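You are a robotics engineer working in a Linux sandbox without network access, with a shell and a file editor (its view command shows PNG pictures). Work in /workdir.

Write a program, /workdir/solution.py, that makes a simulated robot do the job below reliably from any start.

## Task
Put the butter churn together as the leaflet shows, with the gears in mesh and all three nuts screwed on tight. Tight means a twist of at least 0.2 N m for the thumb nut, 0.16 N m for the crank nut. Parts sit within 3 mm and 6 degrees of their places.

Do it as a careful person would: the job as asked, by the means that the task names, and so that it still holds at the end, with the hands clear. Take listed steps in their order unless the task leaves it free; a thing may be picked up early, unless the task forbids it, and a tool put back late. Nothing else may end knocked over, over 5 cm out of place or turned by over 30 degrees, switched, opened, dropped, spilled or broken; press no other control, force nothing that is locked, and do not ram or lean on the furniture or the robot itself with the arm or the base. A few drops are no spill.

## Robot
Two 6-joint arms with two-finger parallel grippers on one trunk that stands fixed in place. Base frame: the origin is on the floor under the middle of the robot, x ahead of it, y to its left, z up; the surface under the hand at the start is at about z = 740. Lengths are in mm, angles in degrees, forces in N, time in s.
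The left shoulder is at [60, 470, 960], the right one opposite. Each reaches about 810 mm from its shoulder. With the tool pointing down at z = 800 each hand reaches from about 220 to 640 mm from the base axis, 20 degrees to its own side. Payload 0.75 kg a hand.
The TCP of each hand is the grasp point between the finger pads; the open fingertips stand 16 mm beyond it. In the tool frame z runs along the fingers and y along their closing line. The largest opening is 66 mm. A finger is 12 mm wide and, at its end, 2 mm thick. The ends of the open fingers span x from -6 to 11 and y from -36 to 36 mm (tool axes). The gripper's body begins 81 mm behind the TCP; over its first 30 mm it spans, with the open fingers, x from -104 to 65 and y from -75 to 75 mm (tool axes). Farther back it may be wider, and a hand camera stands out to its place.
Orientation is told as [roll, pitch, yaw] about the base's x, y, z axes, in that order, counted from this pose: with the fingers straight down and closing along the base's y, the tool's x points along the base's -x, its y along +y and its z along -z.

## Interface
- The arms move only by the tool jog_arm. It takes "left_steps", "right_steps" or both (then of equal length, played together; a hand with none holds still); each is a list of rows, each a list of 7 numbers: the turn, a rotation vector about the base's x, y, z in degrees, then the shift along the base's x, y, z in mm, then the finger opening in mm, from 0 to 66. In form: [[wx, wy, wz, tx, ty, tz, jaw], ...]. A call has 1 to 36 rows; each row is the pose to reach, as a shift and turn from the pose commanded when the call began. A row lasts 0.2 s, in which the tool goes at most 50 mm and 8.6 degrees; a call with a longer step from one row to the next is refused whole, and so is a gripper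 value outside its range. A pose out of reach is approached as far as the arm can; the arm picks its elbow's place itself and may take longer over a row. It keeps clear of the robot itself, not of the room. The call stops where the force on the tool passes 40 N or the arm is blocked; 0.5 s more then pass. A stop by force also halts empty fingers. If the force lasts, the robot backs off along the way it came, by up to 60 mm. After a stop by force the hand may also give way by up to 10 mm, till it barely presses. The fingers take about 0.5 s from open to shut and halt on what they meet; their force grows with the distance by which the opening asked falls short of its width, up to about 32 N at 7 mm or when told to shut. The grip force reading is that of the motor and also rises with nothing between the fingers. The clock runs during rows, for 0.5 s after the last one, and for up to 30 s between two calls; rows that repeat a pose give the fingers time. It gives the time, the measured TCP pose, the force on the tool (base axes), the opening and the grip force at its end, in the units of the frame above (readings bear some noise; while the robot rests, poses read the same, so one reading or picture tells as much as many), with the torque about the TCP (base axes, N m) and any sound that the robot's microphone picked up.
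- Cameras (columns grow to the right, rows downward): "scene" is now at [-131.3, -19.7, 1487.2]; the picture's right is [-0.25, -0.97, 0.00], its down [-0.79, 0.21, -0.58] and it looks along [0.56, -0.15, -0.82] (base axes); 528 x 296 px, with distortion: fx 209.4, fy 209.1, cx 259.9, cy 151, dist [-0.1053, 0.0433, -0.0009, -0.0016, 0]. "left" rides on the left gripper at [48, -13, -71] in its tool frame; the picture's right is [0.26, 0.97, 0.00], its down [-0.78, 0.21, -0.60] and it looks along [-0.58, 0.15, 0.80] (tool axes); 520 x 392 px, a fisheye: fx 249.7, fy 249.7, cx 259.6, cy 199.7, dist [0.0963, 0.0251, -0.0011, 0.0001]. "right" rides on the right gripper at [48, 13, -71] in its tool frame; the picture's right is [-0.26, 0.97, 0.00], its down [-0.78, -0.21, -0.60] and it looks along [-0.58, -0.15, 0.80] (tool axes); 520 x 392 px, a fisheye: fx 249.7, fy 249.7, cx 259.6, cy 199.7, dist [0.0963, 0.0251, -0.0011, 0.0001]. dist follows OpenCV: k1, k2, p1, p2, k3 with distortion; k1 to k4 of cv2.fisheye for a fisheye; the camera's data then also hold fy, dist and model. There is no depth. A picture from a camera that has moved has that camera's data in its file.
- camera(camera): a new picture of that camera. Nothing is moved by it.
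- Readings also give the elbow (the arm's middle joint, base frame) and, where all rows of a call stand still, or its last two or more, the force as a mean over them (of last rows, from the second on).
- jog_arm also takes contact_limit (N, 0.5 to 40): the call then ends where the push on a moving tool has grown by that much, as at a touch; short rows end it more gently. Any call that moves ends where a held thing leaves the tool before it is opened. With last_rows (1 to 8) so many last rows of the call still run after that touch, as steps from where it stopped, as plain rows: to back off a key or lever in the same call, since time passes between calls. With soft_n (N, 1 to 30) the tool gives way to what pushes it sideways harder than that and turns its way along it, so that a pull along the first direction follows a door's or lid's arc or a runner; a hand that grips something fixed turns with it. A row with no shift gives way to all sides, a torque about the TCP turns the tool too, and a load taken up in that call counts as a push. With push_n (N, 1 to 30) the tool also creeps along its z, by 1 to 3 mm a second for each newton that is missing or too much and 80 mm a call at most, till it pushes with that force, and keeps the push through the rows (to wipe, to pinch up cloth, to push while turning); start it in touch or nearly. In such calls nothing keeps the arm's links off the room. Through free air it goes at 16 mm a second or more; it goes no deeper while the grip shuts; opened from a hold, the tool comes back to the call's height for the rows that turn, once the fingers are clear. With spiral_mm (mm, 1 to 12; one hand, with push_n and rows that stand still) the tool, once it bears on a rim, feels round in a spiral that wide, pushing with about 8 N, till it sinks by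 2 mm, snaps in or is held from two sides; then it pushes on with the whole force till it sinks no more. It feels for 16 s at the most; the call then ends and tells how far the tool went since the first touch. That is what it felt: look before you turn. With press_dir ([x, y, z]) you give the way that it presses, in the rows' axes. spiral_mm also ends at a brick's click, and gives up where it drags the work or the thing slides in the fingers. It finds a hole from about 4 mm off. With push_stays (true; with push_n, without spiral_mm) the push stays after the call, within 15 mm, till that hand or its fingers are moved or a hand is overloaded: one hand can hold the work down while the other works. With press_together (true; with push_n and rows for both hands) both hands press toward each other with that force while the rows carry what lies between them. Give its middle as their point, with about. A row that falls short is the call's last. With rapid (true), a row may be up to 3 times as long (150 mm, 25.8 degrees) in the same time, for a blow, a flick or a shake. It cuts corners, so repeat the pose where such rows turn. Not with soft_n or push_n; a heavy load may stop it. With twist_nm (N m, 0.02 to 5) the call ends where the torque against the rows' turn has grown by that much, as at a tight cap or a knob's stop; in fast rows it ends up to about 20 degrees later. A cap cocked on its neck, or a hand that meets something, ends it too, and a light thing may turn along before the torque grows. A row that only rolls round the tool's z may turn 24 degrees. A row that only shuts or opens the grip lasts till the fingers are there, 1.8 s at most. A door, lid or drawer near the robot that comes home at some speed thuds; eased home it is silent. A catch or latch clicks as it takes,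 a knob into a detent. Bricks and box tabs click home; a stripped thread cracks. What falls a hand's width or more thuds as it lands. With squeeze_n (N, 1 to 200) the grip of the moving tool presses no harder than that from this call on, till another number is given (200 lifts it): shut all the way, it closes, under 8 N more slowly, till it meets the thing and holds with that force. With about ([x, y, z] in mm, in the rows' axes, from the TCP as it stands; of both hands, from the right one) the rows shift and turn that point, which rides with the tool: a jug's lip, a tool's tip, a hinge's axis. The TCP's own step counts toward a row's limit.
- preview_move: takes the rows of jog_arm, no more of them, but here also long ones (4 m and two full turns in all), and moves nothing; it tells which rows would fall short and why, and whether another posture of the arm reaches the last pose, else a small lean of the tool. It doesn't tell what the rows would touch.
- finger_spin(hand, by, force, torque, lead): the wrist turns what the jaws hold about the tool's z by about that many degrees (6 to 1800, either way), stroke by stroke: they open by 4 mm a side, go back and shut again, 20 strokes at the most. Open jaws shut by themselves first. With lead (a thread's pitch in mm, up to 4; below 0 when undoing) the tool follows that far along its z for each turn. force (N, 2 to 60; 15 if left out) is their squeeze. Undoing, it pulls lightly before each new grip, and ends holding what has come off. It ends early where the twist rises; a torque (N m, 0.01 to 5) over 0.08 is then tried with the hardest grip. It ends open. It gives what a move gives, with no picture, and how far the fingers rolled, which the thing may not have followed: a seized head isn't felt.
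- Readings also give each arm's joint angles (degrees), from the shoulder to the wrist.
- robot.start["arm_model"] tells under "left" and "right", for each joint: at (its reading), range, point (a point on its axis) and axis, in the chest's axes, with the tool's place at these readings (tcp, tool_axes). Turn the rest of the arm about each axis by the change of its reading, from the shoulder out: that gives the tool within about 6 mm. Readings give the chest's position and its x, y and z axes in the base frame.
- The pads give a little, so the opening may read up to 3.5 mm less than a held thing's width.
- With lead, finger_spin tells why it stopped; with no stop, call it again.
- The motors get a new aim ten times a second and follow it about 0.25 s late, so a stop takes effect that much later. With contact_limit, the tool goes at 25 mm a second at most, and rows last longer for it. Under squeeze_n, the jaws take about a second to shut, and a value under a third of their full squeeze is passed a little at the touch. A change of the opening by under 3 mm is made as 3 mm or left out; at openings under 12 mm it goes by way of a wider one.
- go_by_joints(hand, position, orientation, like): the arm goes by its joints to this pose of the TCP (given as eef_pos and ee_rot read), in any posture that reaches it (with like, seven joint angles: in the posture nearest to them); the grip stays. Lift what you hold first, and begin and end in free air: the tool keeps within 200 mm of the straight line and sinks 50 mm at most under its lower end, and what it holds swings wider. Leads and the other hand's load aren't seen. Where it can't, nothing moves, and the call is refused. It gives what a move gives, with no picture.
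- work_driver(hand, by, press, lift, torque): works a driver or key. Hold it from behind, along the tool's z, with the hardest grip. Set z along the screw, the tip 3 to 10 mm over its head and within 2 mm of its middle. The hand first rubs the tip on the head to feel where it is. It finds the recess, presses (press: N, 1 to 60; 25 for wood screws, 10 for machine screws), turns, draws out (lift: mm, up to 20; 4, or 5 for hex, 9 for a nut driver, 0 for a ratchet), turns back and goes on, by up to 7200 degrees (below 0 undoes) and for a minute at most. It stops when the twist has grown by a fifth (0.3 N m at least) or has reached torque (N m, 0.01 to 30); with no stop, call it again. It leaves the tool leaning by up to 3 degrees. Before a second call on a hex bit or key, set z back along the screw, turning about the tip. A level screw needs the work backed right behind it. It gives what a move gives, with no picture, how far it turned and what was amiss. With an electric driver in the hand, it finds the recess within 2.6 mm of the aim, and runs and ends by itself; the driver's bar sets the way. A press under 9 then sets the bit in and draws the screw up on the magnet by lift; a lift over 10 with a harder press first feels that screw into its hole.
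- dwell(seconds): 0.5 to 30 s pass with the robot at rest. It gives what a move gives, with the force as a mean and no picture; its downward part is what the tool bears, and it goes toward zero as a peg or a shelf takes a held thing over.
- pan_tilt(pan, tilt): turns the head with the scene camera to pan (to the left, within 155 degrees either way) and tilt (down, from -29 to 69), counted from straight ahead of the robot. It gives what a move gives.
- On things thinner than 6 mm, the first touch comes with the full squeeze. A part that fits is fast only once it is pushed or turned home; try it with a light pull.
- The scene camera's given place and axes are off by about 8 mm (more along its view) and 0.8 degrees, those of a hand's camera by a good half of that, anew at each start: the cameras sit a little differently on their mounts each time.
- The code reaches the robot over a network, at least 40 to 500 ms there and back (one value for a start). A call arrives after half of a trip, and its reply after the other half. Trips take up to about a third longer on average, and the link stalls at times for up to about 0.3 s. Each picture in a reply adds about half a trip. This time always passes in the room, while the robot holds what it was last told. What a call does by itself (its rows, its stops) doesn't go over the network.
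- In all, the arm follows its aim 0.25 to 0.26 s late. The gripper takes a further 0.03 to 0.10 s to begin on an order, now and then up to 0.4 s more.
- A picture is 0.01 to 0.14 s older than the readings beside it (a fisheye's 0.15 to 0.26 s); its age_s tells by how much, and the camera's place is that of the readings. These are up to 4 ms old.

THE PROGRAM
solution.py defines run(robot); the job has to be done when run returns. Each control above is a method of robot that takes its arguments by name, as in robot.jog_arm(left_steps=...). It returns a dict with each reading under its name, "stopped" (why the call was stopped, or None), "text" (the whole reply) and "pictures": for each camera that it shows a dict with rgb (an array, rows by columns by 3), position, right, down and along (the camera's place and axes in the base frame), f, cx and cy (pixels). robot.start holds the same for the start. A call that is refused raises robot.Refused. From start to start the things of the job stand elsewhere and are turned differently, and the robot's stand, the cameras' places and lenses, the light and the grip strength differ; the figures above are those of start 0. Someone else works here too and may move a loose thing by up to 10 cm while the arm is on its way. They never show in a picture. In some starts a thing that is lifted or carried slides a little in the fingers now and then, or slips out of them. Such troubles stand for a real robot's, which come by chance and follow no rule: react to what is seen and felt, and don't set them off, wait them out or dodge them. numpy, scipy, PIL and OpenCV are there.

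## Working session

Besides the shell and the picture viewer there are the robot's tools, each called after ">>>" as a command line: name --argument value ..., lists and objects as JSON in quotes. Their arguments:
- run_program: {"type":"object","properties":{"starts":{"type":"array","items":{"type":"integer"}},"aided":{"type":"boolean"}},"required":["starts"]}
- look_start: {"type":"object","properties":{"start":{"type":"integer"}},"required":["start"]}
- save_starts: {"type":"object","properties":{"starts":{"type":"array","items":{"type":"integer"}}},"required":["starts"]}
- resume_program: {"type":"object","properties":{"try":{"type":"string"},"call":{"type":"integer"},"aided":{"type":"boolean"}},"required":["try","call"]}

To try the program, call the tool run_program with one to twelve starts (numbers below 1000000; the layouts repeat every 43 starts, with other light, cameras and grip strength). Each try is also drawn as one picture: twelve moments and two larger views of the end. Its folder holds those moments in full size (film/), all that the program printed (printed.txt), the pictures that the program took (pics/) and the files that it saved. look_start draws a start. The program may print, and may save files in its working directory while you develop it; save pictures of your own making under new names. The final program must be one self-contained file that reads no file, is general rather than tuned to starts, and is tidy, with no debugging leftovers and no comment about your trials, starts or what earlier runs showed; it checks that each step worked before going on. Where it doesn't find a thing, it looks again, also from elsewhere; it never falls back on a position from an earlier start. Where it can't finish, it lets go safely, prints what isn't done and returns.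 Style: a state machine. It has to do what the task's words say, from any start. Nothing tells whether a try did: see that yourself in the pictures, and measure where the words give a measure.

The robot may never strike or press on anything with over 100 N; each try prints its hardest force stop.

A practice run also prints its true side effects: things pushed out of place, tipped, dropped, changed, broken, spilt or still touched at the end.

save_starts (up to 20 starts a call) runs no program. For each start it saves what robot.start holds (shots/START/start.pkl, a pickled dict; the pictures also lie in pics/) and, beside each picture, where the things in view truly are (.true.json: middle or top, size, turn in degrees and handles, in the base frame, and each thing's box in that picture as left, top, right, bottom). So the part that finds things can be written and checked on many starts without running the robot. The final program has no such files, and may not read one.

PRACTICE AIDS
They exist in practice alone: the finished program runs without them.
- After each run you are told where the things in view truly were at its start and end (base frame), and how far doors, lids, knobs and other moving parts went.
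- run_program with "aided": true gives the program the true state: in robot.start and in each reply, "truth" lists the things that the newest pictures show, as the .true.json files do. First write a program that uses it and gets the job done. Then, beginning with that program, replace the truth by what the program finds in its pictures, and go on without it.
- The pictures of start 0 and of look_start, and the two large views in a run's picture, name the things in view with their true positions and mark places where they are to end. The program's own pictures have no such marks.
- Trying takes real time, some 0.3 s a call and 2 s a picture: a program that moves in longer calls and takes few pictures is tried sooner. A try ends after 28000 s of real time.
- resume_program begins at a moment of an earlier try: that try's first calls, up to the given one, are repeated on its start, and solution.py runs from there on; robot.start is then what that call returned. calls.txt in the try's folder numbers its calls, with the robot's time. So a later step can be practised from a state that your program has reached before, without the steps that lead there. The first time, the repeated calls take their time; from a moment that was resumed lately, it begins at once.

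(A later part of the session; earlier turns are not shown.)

View /workdir/pics/m.png

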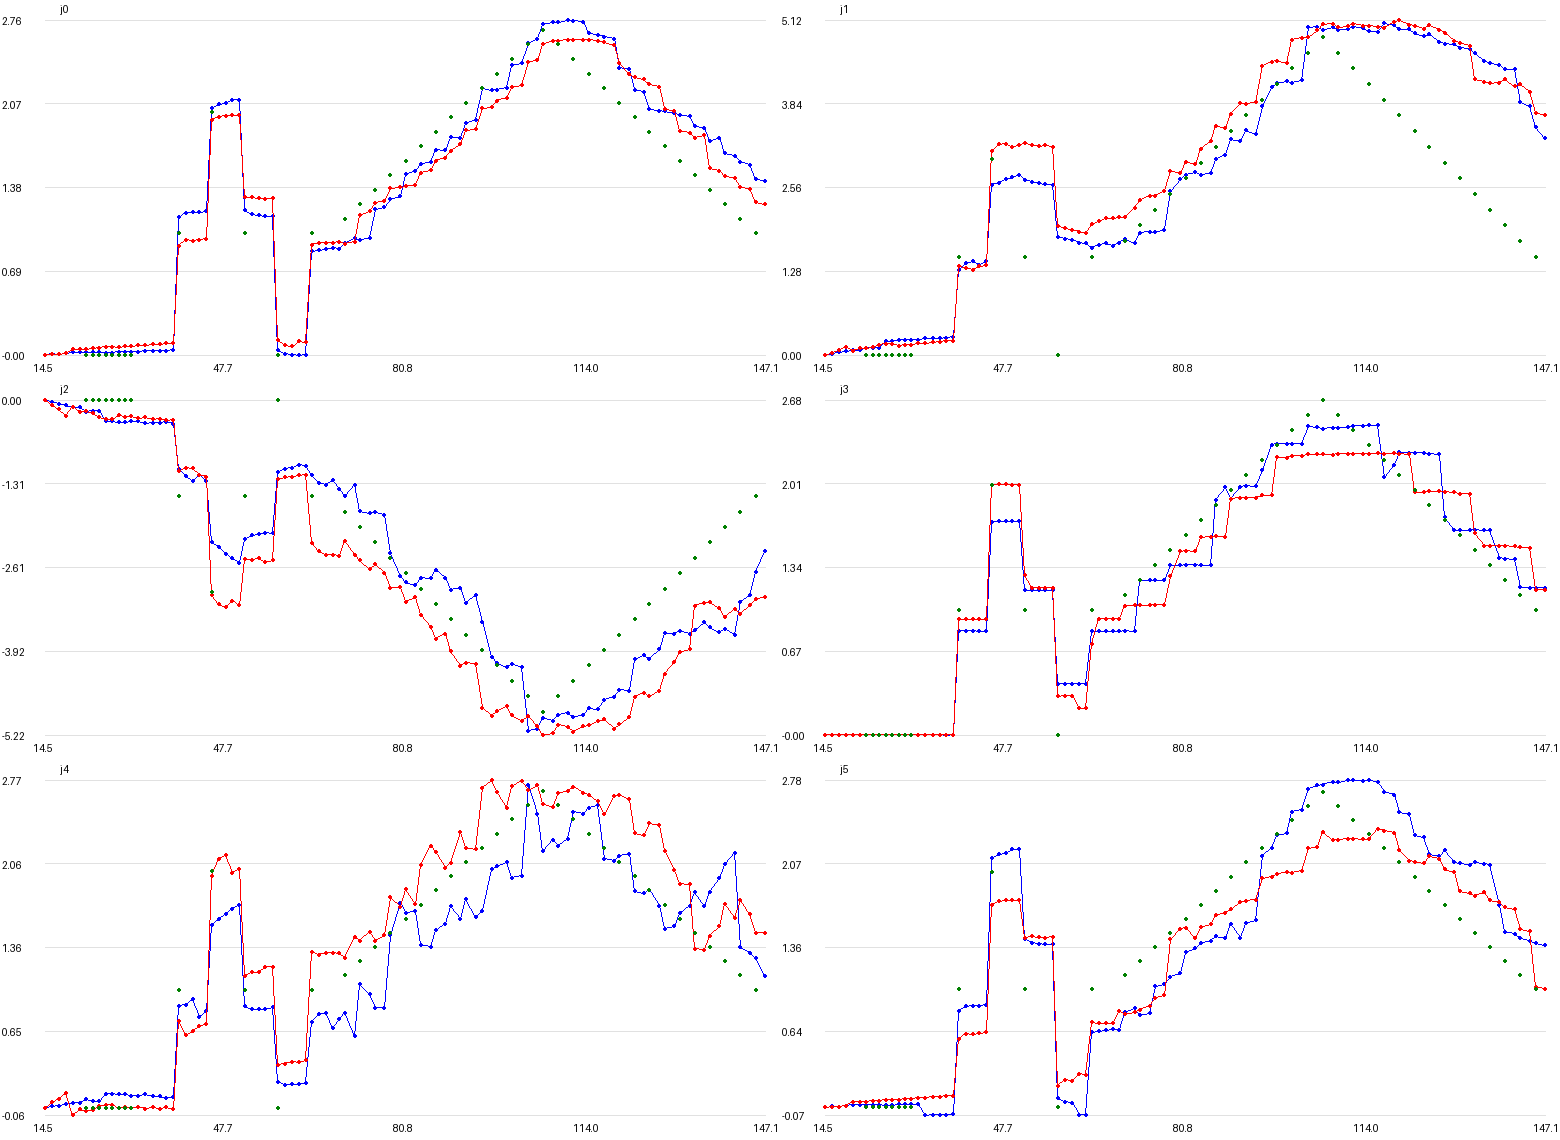

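```bash
cd /workdir; ls; wc -l src/* dev/*.py; cat src/p1_geo.py src/p2_parts.py
```

```text
dev
pics
runs
shots
solution.py
src
start0
tools
   239 src/p1_geo.py
   126 src/p2_parts.py
   222 src/p3_sight.py
   264 src/p4_arm.py
   146 dev/ba.py
    55 dev/base0.py
    27 dev/bench.py
    10 dev/bench_prep.py
    18 dev/e1.py
    41 dev/e2.py
    41 dev/e3.py
    35 dev/e4.py
    69 dev/fing.py
    53 dev/hooks.py
    20 dev/kin_dev.py
    21 dev/lib.py
    11 dev/main1.py
     9 dev/mk.py
   295 dev/p1_geo.py
   295 dev/p1_old.py
    17 dev/plot.py
    53 dev/shapes_dev.py
    31 dev/show.py
    21 dev/t_cal.py
    16 dev/t_dbg.py
    21 dev/t_jar.py
    11 dev/t_mount.py
    22 dev/t_play.py
   101 dev/x1.py
    98 dev/x2.py
    24 dev/x3.py
  2412 total
import itertools

import cv2
import numpy as np
from scipy.spatial.transform import Rotation

UP = np.array([0.0, 0.0, 1.0])


# ---------------------------------------------------------------- poses

def turn(vector):
    """Rotation matrix of a rotation vector in degrees."""
    return cv2.Rodrigues(np.radians(np.asarray(vector, float)))[0]


def turn_of(matrix):
    return Rotation.from_matrix(matrix).as_rotvec(degrees=True)


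def pose(place=(0, 0, 0), axes=None):
    T = np.eye(4)
    T[:3, 3] = place
    if axes is not None:
        T[:3, :3] = axes
    return T


def upright(x, y, z, yaw=0.0):
    return pose((x, y, z), turn((0, 0, yaw)))


def nudge(step):
    """Small pose from three shifts and three turns."""
    return pose(step[:3], turn(step[3:]))


def step_of(T):
    return np.r_[T[:3, 3], turn_of(T[:3, :3])]


def inv(T):
    return pose(-T[:3, :3].T @ T[:3, 3], T[:3, :3].T)


def apply(T, points):
    return np.asarray(points, float) @ T[:3, :3].T + T[:3, 3]


def carry_over(T):
    """Matrix that restates a small step, given in the axes of T, in the outer axes."""
    R = T[:3, :3]
    return np.block([[R, np.radians(np.cross(T[:3, 3], R.T).T)], [np.zeros((3, 3)), R]])


def spread(*deviations, about=(0, 0, 0)):
    """Covariance of a step, from its deviations in shift and in turn about a point."""
    lever = carry_over(pose(about))
    return lever @ np.diag(np.square(np.array(deviations, float))) @ lever.T


def shifted(T, shift):
    return pose(T[:3, 3] + np.asarray(shift, float), T[:3, :3])


def unit(v):
    return v / np.linalg.norm(v, axis=-1, keepdims=True)


def norm(v):
    return float(np.linalg.norm(v))


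def wrap(angle, period=360.0):
    return (angle + period / 2) % period - period / 2


def yaw_of(T):
    return float(np.degrees(np.arctan2(T[1, 0] - T[0, 1], T[0, 0] + T[1, 1])))


def tilt_of(T):
    return float(np.degrees(np.arccos(np.clip(T[2, 2], -1, 1))))


def bearing(v):
    return float(np.degrees(np.arctan2(v[1], v[0])))


# ---------------------------------------------------------------- shapes

class Solid:
    """Convex body between a lower and an upper outline, perhaps with a hole."""

    def __init__(self, low, high, circle=None, hole=None, tag='', smooth=False):
        self.low, self.high, self.circle = np.asarray(low, float), np.asarray(high, float), circle
        self.hole, self.tag, self.smooth = hole, tag, smooth or circle is not None
        along = np.roll(self.low, -1, 0) - self.low
        sides = unit(np.cross(along, self.high - self.low))
        self.normals = np.vstack([sides, UP, -UP])
        self.offsets = np.r_[(sides * self.low).sum(1), self.high[0, 2], -self.low[0, 2]]

    def holds(self, points):
        if self.circle is None:
            inside = (points @ self.normals.T < self.offsets).all(1)
        else:
            x, y, r0, r1 = self.circle
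            part = (points[:, 2] - self.low[0, 2]) / (self.high[0, 2] - self.low[0, 2])
            inside = (part > 0) & (part < 1) & (np.hypot(points[:, 0] - x, points[:, 1] - y) < r0 + (r1 - r0) * part)
        return inside if self.hole is None else inside & ~self.hole.holds(points)

    def span(self, points, rays, margin):
        """The stretch of each ray that lies in the body, shrunk by the margin."""
        rate = rays @ self.normals.T
        rate[np.abs(rate) < 1e-9] = 1e-9
        t = (self.offsets - margin - points @ self.normals.T) / rate
        return np.maximum(np.where(rate < 0, t, -1e9).max(1), 0), np.where(rate > 0, t, 1e9).min(1)

    def hides(self, points, rays, lengths, margin):
        a, b = self.span(points, rays, margin)
        b = np.minimum(b, lengths)
        depth = b - a
        if self.hole is not None:
            c, d = self.hole.span(points, rays, -margin - 0.1)
            depth = depth - np.maximum(np.minimum(b, d) - np.maximum(a, c), 0)
        return depth > 0.01

    def rim(self, upper, spacing):
        """Points along one outline, with their directions."""
        ring = self.high if upper else self.low
        if self.circle is not None:
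            x, y, r = self.circle[0], self.circle[1], self.circle[3 if upper else 2]
            a = np.linspace(0, 2 * np.pi, max(16, int(2 * np.pi * r / spacing + 0.37)), endpoint=False)
            return (np.c_[x + r * np.cos(a), y + r * np.sin(a), np.full(len(a), ring[0, 2])],
                    np.c_[-np.sin(a), np.cos(a), 0 * a])
        parts = [segment(p, q, spacing) for p, q in zip(ring, np.roll(ring, -1, 0))]
        return np.vstack([p for p, _ in parts]), np.vstack([d for _, d in parts])

    def flanks(self, eye, spacing):
        """Points on the upright edges, or on the contour of a round body."""
        if self.circle is not None:
            x, y, r0, r1 = self.circle
            z0, z1 = self.low[0, 2], self.high[0, 2]
            d = np.hypot(eye[0] - x, eye[1] - y)
            c = (r0 + (r1 - r0) * (eye[2] - z0) / (z1 - z0)) / max(d, 1e-6)
            pairs = []
            for sign in (1, -1) if abs(c) < 1 else ():
                a = np.arctan2(eye[1] - y, eye[0] - x) + sign * np.arccos(c)
                pairs.append([np.array([x + r * np.cos(a), y + r * np.sin(a), z]) for r, z in ((r0, z0), (r1, z1))])
        else:
            facing = self.normals[:-2] @ eye > self.offsets[:-2]
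            keep = facing != np.roll(facing, 1) if self.smooth else facing | np.roll(facing, 1)
            pairs = list(zip(self.low[keep], self.high[keep]))
        parts = [segment(p, q, spacing) for p, q in pairs]
        empty = [np.zeros((0, 3))]
        return np.vstack([p for p, _ in parts] + empty), np.vstack([d for _, d in parts] + empty)


def segment(p, q, spacing):
    count = max(1, int(norm(q - p) / spacing + 0.37))
    t = (np.arange(count)[:, None] + 0.5) / count
    return p + t * (q - p), np.tile(unit(q - p), (count, 1))


def cylinder(r, z0, z1, at=(0, 0), top=None, **more):
    top = r if top is None else top
    a = np.linspace(0, 2 * np.pi, 24 if r < 20 else 64, endpoint=False)
    low, high = (np.c_[at[0] + k * np.cos(a), at[1] + k * np.sin(a), np.full(len(a), z)] for k, z in ((r, z0), (top, z1)))
    return Solid(low, high, circle=(at[0], at[1], r, top), **more)


def prism(outline, z0, z1, top=None, **more):
    top = outline if top is None else top
    return Solid(np.c_[outline, np.full(len(outline), z0)], np.c_[top, np.full(len(outline), z1)], **more)


def square(side):
    return side / 2 * np.array([[1.0, 1], [-1, 1], [-1, -1], [1, -1]])


def bar(p, q, width):
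    p, q = np.asarray(p, float), np.asarray(q, float)
    side = unit(np.array([p[1] - q[1], q[0] - p[0]])) * width / 2
    return np.array([p - side, q - side, q + side, p + side])


def rounded(length, width, radius):
    a = np.linspace(0, np.pi / 2, 7)
    return np.vstack([(square(2)[k] * (length / 2 - radius, width / 2 - radius))
                      + radius * np.c_[np.cos(a + k * np.pi / 2), np.sin(a + k * np.pi / 2)] for k in range(4)])


def tooth(angle, root, tip, root_width, tip_width):
    outline = np.array([[root, -root_width / 2], [tip, -tip_width / 2], [tip, tip_width / 2], [root, root_width / 2]])
    return outline @ turn((0, 0, angle))[:2, :2].T


class Shape:
    """A part: a union of solids, and the edges that a picture shows of it."""

    def __init__(self, solids, spacing=1.5, clear=False, faint=(), lines=()):
        self.solids, self.spacing, self.clear, self.faint = solids, spacing, clear, faint
        points, directions, tags = [], [], []
        for solid in solids:
            for body, name in ((solid, solid.tag), (solid.hole, solid.tag + ' hole')):
                for upper in (True, False) if body is not None else ():
                    p, d = body.rim(upper, spacing * (2 if np.ptp(body.low[:, 0]) > 80 else 1))
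                    out = np.cross(d, UP)
                    filled = sum(self.holds(p + 0.12 * a * out + 0.12 * b * UP).astype(int) for a in (1, -1) for b in (1, -1))
                    crease = filled % 2 == 1
                    points.append(p[crease])
                    directions.append(d[crease])
                    tags += [name + (' top' if upper else ' foot')] * int(crease.sum())
        for radius, height in lines:
            p, d = cylinder(radius, 0, height).rim(True, 2 * spacing)
            points.append(p)
            directions.append(d)
            tags += ['line'] * len(p)
        self.points, self.directions, self.tags = np.vstack(points), np.vstack(directions), np.array(tags)

    def holds(self, points):
        return np.any([solid.holds(points) for solid in self.solids], 0)

    def hides(self, points, eye, margin=0.15):
        hidden = np.zeros(len(points), bool)
        if not self.clear:
            lengths = np.linalg.norm(eye - points, axis=1)
            rays = (eye - points) / lengths[:, None]
            for solid in self.solids:
                hidden |= solid.hides(points, rays, lengths, margin)
        return hidden

    def edges(self, eye):
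        flanks = [solid.flanks(eye, self.spacing) for solid in self.solids]
        tags = [solid.tag + ' side' for solid, (p, _) in zip(self.solids, flanks) for _ in p]
        tags = np.r_[self.tags, np.array(tags, str)]
        keep = ~np.isin(tags, self.faint)
        return (np.vstack([self.points] + [p for p, _ in flanks])[keep],
                np.vstack([self.directions] + [d for _, d in flanks])[keep], tags[keep])
# ---------------------------------------------------------------- the churn's parts
# Each part has its origin under its bore. The frame's front faces its -x.

TABLE = 740.0
TRAY_FLOOR = 6.0
PLATE = 10.2
POST = np.array([22.1, 64.3])
POST_TOP, STUD_TOP = 133.0, 148.5
BRIDGE = 7.7
PIN = np.array([-42.7, 0.0])
PIN_TOP = 43.9


def frame_shape():
    solids = [prism(rounded(139.7, 176, 20.3) + (0.66, 0), 0, PLATE, smooth=True, tag='plate'),
              cylinder(55, PLATE, 15.6, hole=cylinder(51.1, PLATE, 15.6), tag='ring')]
    for side in (1, -1):
        solids += [cylinder(6.2, PLATE, POST_TOP, POST * (1, side), tag='post'),
                   cylinder(3.9, POST_TOP, STUD_TOP, POST * (1, side), tag='stud')]
    return Shape(solids, 2.0, faint=('ring foot', 'ring hole foot', 'post foot'))


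def jar_shape():
    return Shape([cylinder(50, 0.5, 100, tag='wall')], 2.5, clear=True, lines=[(50.3, height) for height in (30, 50, 70)])


def paddle_shape():
    solids = [cylinder(4.85, 0, 119.7, tag='shaft'), prism(square(7), 119.7, 141, tag='square'),
              cylinder(7.75, 16.8, 75, tag='wood')]
    for low, high in ((18.4, 41.9), (48.8, 70.3)):
        solids += [prism(bar(-end, end, 3.5), low, high, tag='blade') for end in 33.75 * np.eye(2)]
    return Shape(solids)


def lid_shape():
    return Shape([cylinder(51.2, 7.4, 10.6, tag='disc'),
                  cylinder(11.7, 10.6, 27, hole=cylinder(5.3, 10.6, 27), tag='hub')])


def bridge_shape():
    solids = [cylinder(13.1, 0, BRIDGE, hole=cylinder(7.5, 0, BRIDGE), tag='hub'),
              cylinder(10.8, 0, BRIDGE, PIN, tag='boss'), prism(bar((-8, 0), PIN, 17.7), 0, BRIDGE, tag='arm'),
              cylinder(4.0, BRIDGE, 37.2, PIN, tag='pin'), cylinder(3.3, 37.2, PIN_TOP, PIN, tag='thread')]
    for eye in (POST, POST * (1, -1)):
        solids += [cylinder(11.9, 0, BRIDGE, eye, hole=cylinder(5.5, 0, BRIDGE, eye), tag='eye'),
                   prism(bar(8 * unit(eye), eye - 6 * unit(eye), 15.3), 0, BRIDGE, tag='arm')]
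    return Shape(solids)


def thumb_nut_shape():
    return Shape([cylinder(14.2, 5.4, 14.9, hole=cylinder(4.05, 5.4, 14.9), tag='knurl')], 1.0)


def small_gear_shape():
    solids = [cylinder(9.64, 0, 16.8, hole=prism(square(7.2), 0, 16.8), tag='hub')]
    return Shape(solids + [prism(tooth(30 * k, 9.3, 13.85, 2.9, 0.6), 0, 8.9, tag='tooth') for k in range(12)], 1.0)


def large_gear_shape():
    solids = [cylinder(27.95, 0, 8.5, tag='disc'), cylinder(12, 8.5, 20.7, tag='hub'),
              prism(square(14.1), 20.7, 26.4, hole=prism(square(8.8), 20.7, 26.4), tag='square'),
              prism(square(14.1), 26.4, 27.4, top=square(11), hole=prism(square(8.8), 26.4, 27.4), tag='bevel')]
    return Shape(solids + [prism(tooth(6 + 12 * k, 27.75, 31.9, 3.0, 0.6), 0, 8.5, tag='tooth') for k in range(30)])


def crank_shape():
    knob, weight = (46.1, 0), (-35.1, 0)
    return Shape([cylinder(15, 0, 5.5, hole=prism(square(14.9), 0, 5.5), tag='eye'),
                  prism(bar((9, 0), knob, 12.4), 0, 5.5, tag='arm'), prism(bar((-9, 0), weight, 12.4), 0, 5.5, tag='arm'),
                  cylinder(8.7, 5.5, 31.6, knob, top=9.2, tag='knob'), cylinder(13.8, 0, 11.6, weight, tag='weight'),
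                  cylinder(13.8, 11.6, 13.6, weight, top=12.4, tag='cap')])


def crank_nut_shape():
    return Shape([cylinder(13.1, 5, 14.3, tag='knurl'), cylinder(13.1, 14.3, 16.5, top=9, tag='dome')], 1.0)


def finger_shape(opening):
    """Both fingers in the tool's axes."""
    solids = []
    for side in (1, -1):
        def section(x0, x1, inner, outer):
            y0, y1 = sorted((side * (opening / 2 + inner), side * (opening / 2 + outer)))
            return np.array([[x1, y1], [x0, y1], [x0, y0], [x1, y0]])
        middle = section(-21.1, 19.1, 5.42, 25.75)
        solids += [prism(middle, -38, 16.2, top=section(-1.44, 8.48, 0.05, 1.76), smooth=True, tag='wedge'),
                   prism(section(-27.35, 26, 7.2, 34), -55, -38, top=middle, smooth=True, tag='root'),
                   prism(section(-36, 0, 6, 34), -81, -55, top=section(-27.35, 0, 7.2, 34), smooth=True, tag='root')]
    return Shape(solids, 1.0, faint=('wedge foot', 'root foot', 'root top', 'root side'))


def green(r, g, b):
    return ((g - np.maximum(r, b)) / (g + 10) - 0.04) / 0.1


def red(r, g, b):
    return ((r - np.maximum(g, b)) / (r + 10) - 0.25) / 0.2


def brass(r, g, b):
    return ((np.minimum(r, g) - b) / (g + 10) - 0.2) / 0.2


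def wood(r, g, b):
    return ((r - b) / (r + 10) - 0.15) / 0.15


def black(r, g, b):
    return (110 - np.maximum(np.maximum(r, g), b)) / 40


class Part:
    """A part and what is known of its place."""

    def __init__(self, name, shape, colour=None, period=None):
        self.name, self.shape, self.colour, self.period = name, shape, colour, period
        self.pose = None


def churn_parts():
    parts = [Part('frame', frame_shape(), green, 360), Part('jar', jar_shape()), Part('paddle', paddle_shape(), wood, 90),
             Part('lid', lid_shape()), Part('bridge', bridge_shape(), green, 360),
             Part('first thumb nut', thumb_nut_shape(), brass), Part('second thumb nut', thumb_nut_shape(), brass),
             Part('small gear', small_gear_shape(), brass, 90), Part('large gear', large_gear_shape(), red, 180),
             Part('crank', crank_shape(), None, 360), Part('crank nut', crank_nut_shape(), black)]
    return {part.name: part for part in parts}
```

```bash
cd /workdir; cat src/p3_sight.py
```

```text
# ---------------------------------------------------------------- pictures

class Picture:
    """One camera picture with its lens."""

    def __init__(self, data):
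        self.rgb = np.ascontiguousarray(data['rgb'])
        self.image = cv2.GaussianBlur(self.rgb.astype(np.float32), (0, 0), 0.6)
        self.focal = np.array([data['f'], data.get('fy', data['f'])], float)
        self.centre = np.array([data['cx'], data['cy']], float)
        self.dist = np.asarray(data['dist'], float)
        self.fisheye = data['model'] == 'fisheye'
        axes = np.array([data['right'], data['down'], data['along']], float).T
        self.told = pose(data['position'], Rotation.from_matrix(axes).as_matrix())
        self.size = np.array(self.rgb.shape[1::-1])
        self.free = np.ones(self.rgb.shape[:2], np.uint8)
        self.maps = {}

    def project(self, points):
        """Pixels of points given in the camera's axes."""
        x, y, z = np.moveaxis(np.asarray(points, float), -1, 0)
        k = self.dist
        if self.fisheye:
            r = np.hypot(x, y) + 1e-12
            t = np.minimum(np.arctan2(r, z), 1.6)
            t2 = t * t
            scale = t * (1 + t2 * (k[0] + t2 * (k[1] + t2 * (k[2] + t2 * k[3])))) / r
            flat = np.stack([x * scale, y * scale], -1)
        else:
            x, y = x / np.maximum(z, 1e-3), y / np.maximum(z, 1e-3)
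            r2 = x * x + y * y
            scale = 1 + r2 * (k[0] + r2 * (k[1] + r2 * k[4]))
            flat = np.stack([x * scale + 2 * k[2] * x * y + k[3] * (r2 + 2 * x * x),
                             y * scale + k[2] * (r2 + 2 * y * y) + 2 * k[3] * x * y], -1)
        return flat * self.focal + self.centre

    def rays(self, pixels):
        flat = ((np.asarray(pixels, float) - self.centre) / self.focal).reshape(-1, 1, 2)
        undo = cv2.fisheye.undistortPoints if self.fisheye else cv2.undistortPoints
        flat = undo(flat, np.eye(3), self.dist).reshape(-1, 2)
        return unit(np.c_[flat, np.ones(len(flat))])

    def shows(self, pixels, border=3):
        inside = ((pixels > border) & (pixels < self.size - 1 - border)).all(-1)
        spots = np.clip(np.round(pixels).astype(int), 0, self.size - 1)
        return inside & (self.free[spots[..., 1], spots[..., 0]] > 0)

    def sample(self, pixels, image=None):
        grid = pixels.astype(np.float32).reshape(len(pixels), -1, 2)
        values = cv2.remap(self.image if image is None else image, grid[..., 0], grid[..., 1],
                           cv2.INTER_LINEAR, borderMode=cv2.BORDER_REPLICATE)
        return values.reshape(pixels.shape[:-1] + values.shape[2:])

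    def normals(self, points, directions):
        pixels = self.project(points)
        along = self.project(points + 0.05 * directions) - pixels
        along /= np.linalg.norm(along, axis=-1, keepdims=True) + 1e-12
        return pixels, np.stack([-along[..., 1], along[..., 0]], -1)

    def edge_table(self, pixels, normals, reach, lines):
        """For each half pixel across each point: the offset and strength of the likeliest edge near there."""
        offsets = np.arange(-reach - 1.0, reach + 1.01, 0.5, dtype=np.float32)
        along = np.c_[normals[:, 1], -normals[:, 0]]
        line = pixels[:, None] + offsets[None, :, None] * normals[:, None]
        before, middle, after = (self.sample(line + k * along[:, None]) for k in (-0.8, 0, 0.8))
        profile = (before + middle + after) / 3
        slope = np.linalg.norm(profile[:, 2:] - profile[:, :-2], axis=-1)
        if lines.any():
            grey = profile[lines].mean(-1)
            slope[lines] = 3 * (cv2.GaussianBlur(grey, (15, 1), 4) - cv2.GaussianBlur(grey, (5, 1), 1))[:, 1:-1]
        askew = np.linalg.norm(after - before, axis=-1)[:, 2:-2] / 1.6
        left, top, right = slope[:, :-2], slope[:, 1:-1], slope[:, 2:]
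        offsets = offsets[2:-2]
        strength = ((top >= left) & (top > right) & (top > 2.5)) * top ** 3 / (top ** 2 + 2 * askew ** 2 + 1e-6)
        exact = offsets + 0.25 * np.clip((left - right) / np.minimum(left - 2 * top + right, -1e-6), -1, 1)
        nearness = 1 / (1 + (offsets[:, None] - offsets) ** 2)
        best = ((strength / (strength + 8))[:, None, :] * nearness).argmax(2)
        return np.take_along_axis(exact, best, 1), np.take_along_axis(strength, best, 1)

    def grain(self, blur):
        """Map of the edges' directions, as the cosine and sine of twice their normal's angle."""
        if blur not in self.maps:
            smooth = cv2.GaussianBlur(self.image, (0, 0), 0.7)
            gx, gy = cv2.Sobel(smooth, -1, 1, 0) / 8, cv2.Sobel(smooth, -1, 0, 1) / 8
            xx, xy, yy = (gx * gx).sum(2), (gx * gy).sum(2), (gy * gy).sum(2)
            field = np.dstack([xx - yy, 2 * xy]) * (self.free / (xx + yy + 16))[..., None]
            self.maps[blur] = cv2.GaussianBlur(field, (0, 0), blur)
        return self.maps[blur]

    def tint(self, colour, blur):
        """Map from 0 to 1 of how well each pixel has the colour."""
        if (colour, blur) not in self.maps:
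            match = np.clip(colour(*np.moveaxis(self.image, -1, 0)), 0, 1)
            self.maps[colour, blur] = cv2.GaussianBlur(match, (0, 0), blur)
        return self.maps[colour, blur]

    def mask(self, shape, T):
        """Marks what a near shape covers."""
        covered = np.zeros_like(self.free)
        for solid in shape.solids:
            corners = np.vstack([solid.low, solid.high])
            points = np.vstack([a + np.linspace(0, 1, 7)[:, None] * (corners - a)[:, None] for a in corners])
            pixels = np.clip(self.project(apply(T, points.reshape(-1, 3))), -2000, 2000)
            cv2.fillConvexPoly(covered, cv2.convexHull(np.round(pixels).astype(np.int32)), 1)
        self.free = 1 - cv2.dilate(covered, np.ones((5, 5), np.uint8))
        self.maps = {}


# ---------------------------------------------------------------- fitting shapes to pictures
# Poses are in the camera's axes here; a doubt is the covariance of a step in the shape's own axes.

PROBE = 0.01
PROBES = [nudge(step) for step in PROBE * np.eye(6)]


def outline(picture, shape, T, screens=(), whole=False):
    """The shape's edge points that should show, with their directions and tags."""
    eye = inv(T)[:3, 3]
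    points, directions, tags = shape.edges(eye)
    keep = np.ones(len(points), bool) if whole else picture.shows(picture.project(apply(T, points)))
    keep[keep] = ~shape.hides(points[keep], eye)
    for other, U in screens:
        keep[keep] = ~other.hides(apply(inv(U) @ T, points[keep]), inv(U)[:3, 3])
    return points[keep], directions[keep], tags[keep]


def contour_sides(shape, T, points, directions):
    """For each edge point: 1 or -1 where the shape fills only that side of it, else 0."""
    eye = inv(T)[:3, 3]
    across = unit(np.cross(points - eye, directions))
    filled = [shape.hides(eye + 4 * (points + side * across - eye), eye, 0) for side in (0.7, -0.7)]
    return filled[0].astype(int) - filled[1]


def hunt(picture, shape, colour, T, doubt, screens=(), tries=150, edges=1.0):
    """The pose within the doubt at which the shape's edges and colour match best."""
    random = np.random.default_rng(0)
    values, axes = np.linalg.eigh(doubt)
    scale = axes * np.sqrt(values)
    middle, width, merit = np.zeros(6), np.eye(6), 0.0
    for round_ in range(12):
        if round_ % 4 == 0:
            now = T @ nudge(scale @ middle)
            points, directions, _ = outline(picture, shape, now, screens, whole=True)
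            if len(points) < 8:
                return T, 0.0
            pick = random.permutation(len(points))[:160]
            points, directions = points[pick], directions[pick]
            sides = contour_sides(shape, now, points, directions) if colour else None
        draws = middle + random.standard_normal((tries, 6)) @ width.T
        draws[0] = middle
        steps = draws @ scale.T
        turns = T[:3, :3] @ Rotation.from_rotvec(steps[:, 3:], degrees=True).as_matrix()
        placed = points @ turns.transpose(0, 2, 1) + apply(T, steps[:, :3])[:, None]
        pixels, normals = picture.normals(placed, directions @ turns.transpose(0, 2, 1))
        scatter = np.sqrt(np.mean(((pixels - pixels[0]) * normals).sum(-1) ** 2))
        blur = min((1, 2, 4, 8), key=lambda b: abs(np.log(b * 3 / (scatter + 0.1))))
        field = picture.sample(pixels, picture.grain(blur))
        nx, ny = normals[..., 0], normals[..., 1]
        match = edges * (field[..., 0] * (nx * nx - ny * ny) + field[..., 1] * 2 * nx * ny) * np.sqrt(blur)
        if colour:
            tint, gap = picture.tint(colour, blur), (1 + blur) * normals
            ahead, behind = picture.sample(pixels + gap, tint), picture.sample(pixels - gap, tint)
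            match = match + 1.5 * sides * (ahead - behind) + 0.15 * (sides == 0) * (ahead + behind)
        merits = (match * picture.shows(pixels)).mean(1) - 0.003 * (draws ** 2).sum(1)
        elite = draws[np.argsort(-merits)[:max(10, tries // 12)]]
        width = np.linalg.cholesky(0.45 * width @ width.T + 0.55 * np.cov(elite.T))
        middle, merit = elite.mean(0), float(merits.max())
    return T @ nudge(scale @ middle), merit


class Fit:
    """A shape drawn onto a picture's edges, from a start that is near the truth."""

    def __init__(self, picture, shape, start, expected, doubt, screens=(), contour=False):
        self.picture, self.expected, self.belief = picture, expected, np.linalg.inv(doubt)
        self.pose, self.support, self.count, self.merit, self.weights = start, 0.0, 0, 0.0, np.zeros((6, 6))
        self.random = np.random.default_rng(0)
        for limit, stages in ((300, ((12, 3.0), (8, 1.5))), (900, ((4, 0), (4, 0)))):
            self.points, self.directions, self.tags = outline(picture, shape, self.pose, screens)
            if contour and len(self.points):
                self.keep(contour_sides(shape, self.pose, self.points, self.directions) != 0)
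            if len(self.points) < 12:
                return
            self.keep(self.random.permutation(len(self.points))[:limit])
            for reach, scatter in stages:
                self.draw(reach, scatter)
        self.count = len(self.points)
        self.matched = (self.strength > 5) & (np.abs(self.offsets) < 0.9)
        self.support = float(self.matched.mean())

    def keep(self, chosen):
        self.points, self.directions, self.tags = self.points[chosen], self.directions[chosen], self.tags[chosen]

    def draw(self, reach, scatter):
        """Lets many poses, scattered by so many pixels, sink onto the edges, and takes the best."""
        T, count = self.pose, len(self.points)
        self.pixels, normals = self.picture.normals(apply(T, self.points), self.directions @ T[:3, :3].T)
        moved = self.picture.project(np.array([apply(T @ step, self.points) for step in PROBES]))
        slopes = ((moved - self.pixels) * normals).sum(-1) / PROBE
        squares = (slopes[:, None] * slopes).reshape(36, count).T
        places, strengths = self.picture.edge_table(self.pixels, normals, reach, self.tags == 'line')
        astray, share = step_of(inv(T) @ self.expected), min(1, 80 / count)
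        soft = np.linalg.cholesky(np.linalg.inv(6 * slopes @ slopes.T / count + self.belief * scatter ** 2 + 1e-9 * np.eye(6)))
        steps = np.zeros((1, 6))
        for width in (scatter, scatter / 2) if scatter else (0,):
            if width:
                steps = np.vstack([steps, np.resize(steps, (60, 6)) + width * self.random.standard_normal((60, 6)) @ soft.T])
            for kernel in np.geomspace(max(width * 0.7, 1), 0.8, 9):
                shifts = steps @ slopes
                cells = np.arange(count), np.clip(np.round(2 * (shifts + reach)).astype(int), 0, places.shape[1] - 1)
                offsets, strength = places[cells] - shifts, strengths[cells]
                clear = share * strength / (strength + 8)
                merits = (clear * np.exp(-offsets ** 2)).sum(1) - 0.15 * ((astray - steps) @ self.belief * (astray - steps)).sum(1)
                weight = 4 * clear / (1 + (offsets / kernel) ** 2) ** 2
                weights = (weight @ squares).reshape(-1, 6, 6)
                pull = (weight * offsets) @ slopes.T + (astray - steps) @ self.belief
                steps = steps + 1.5 * np.linalg.solve(weights + self.belief, pull[..., None])[..., 0]
            order = np.argsort(-merits)
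            steps = steps[order[:5]]
        self.pose, self.merit, self.weights = T @ nudge(steps[0]), float(merits[order[0]]), weights[order[0]]
        self.offsets, self.strength = offsets[order[0]], strength[order[0]]
```

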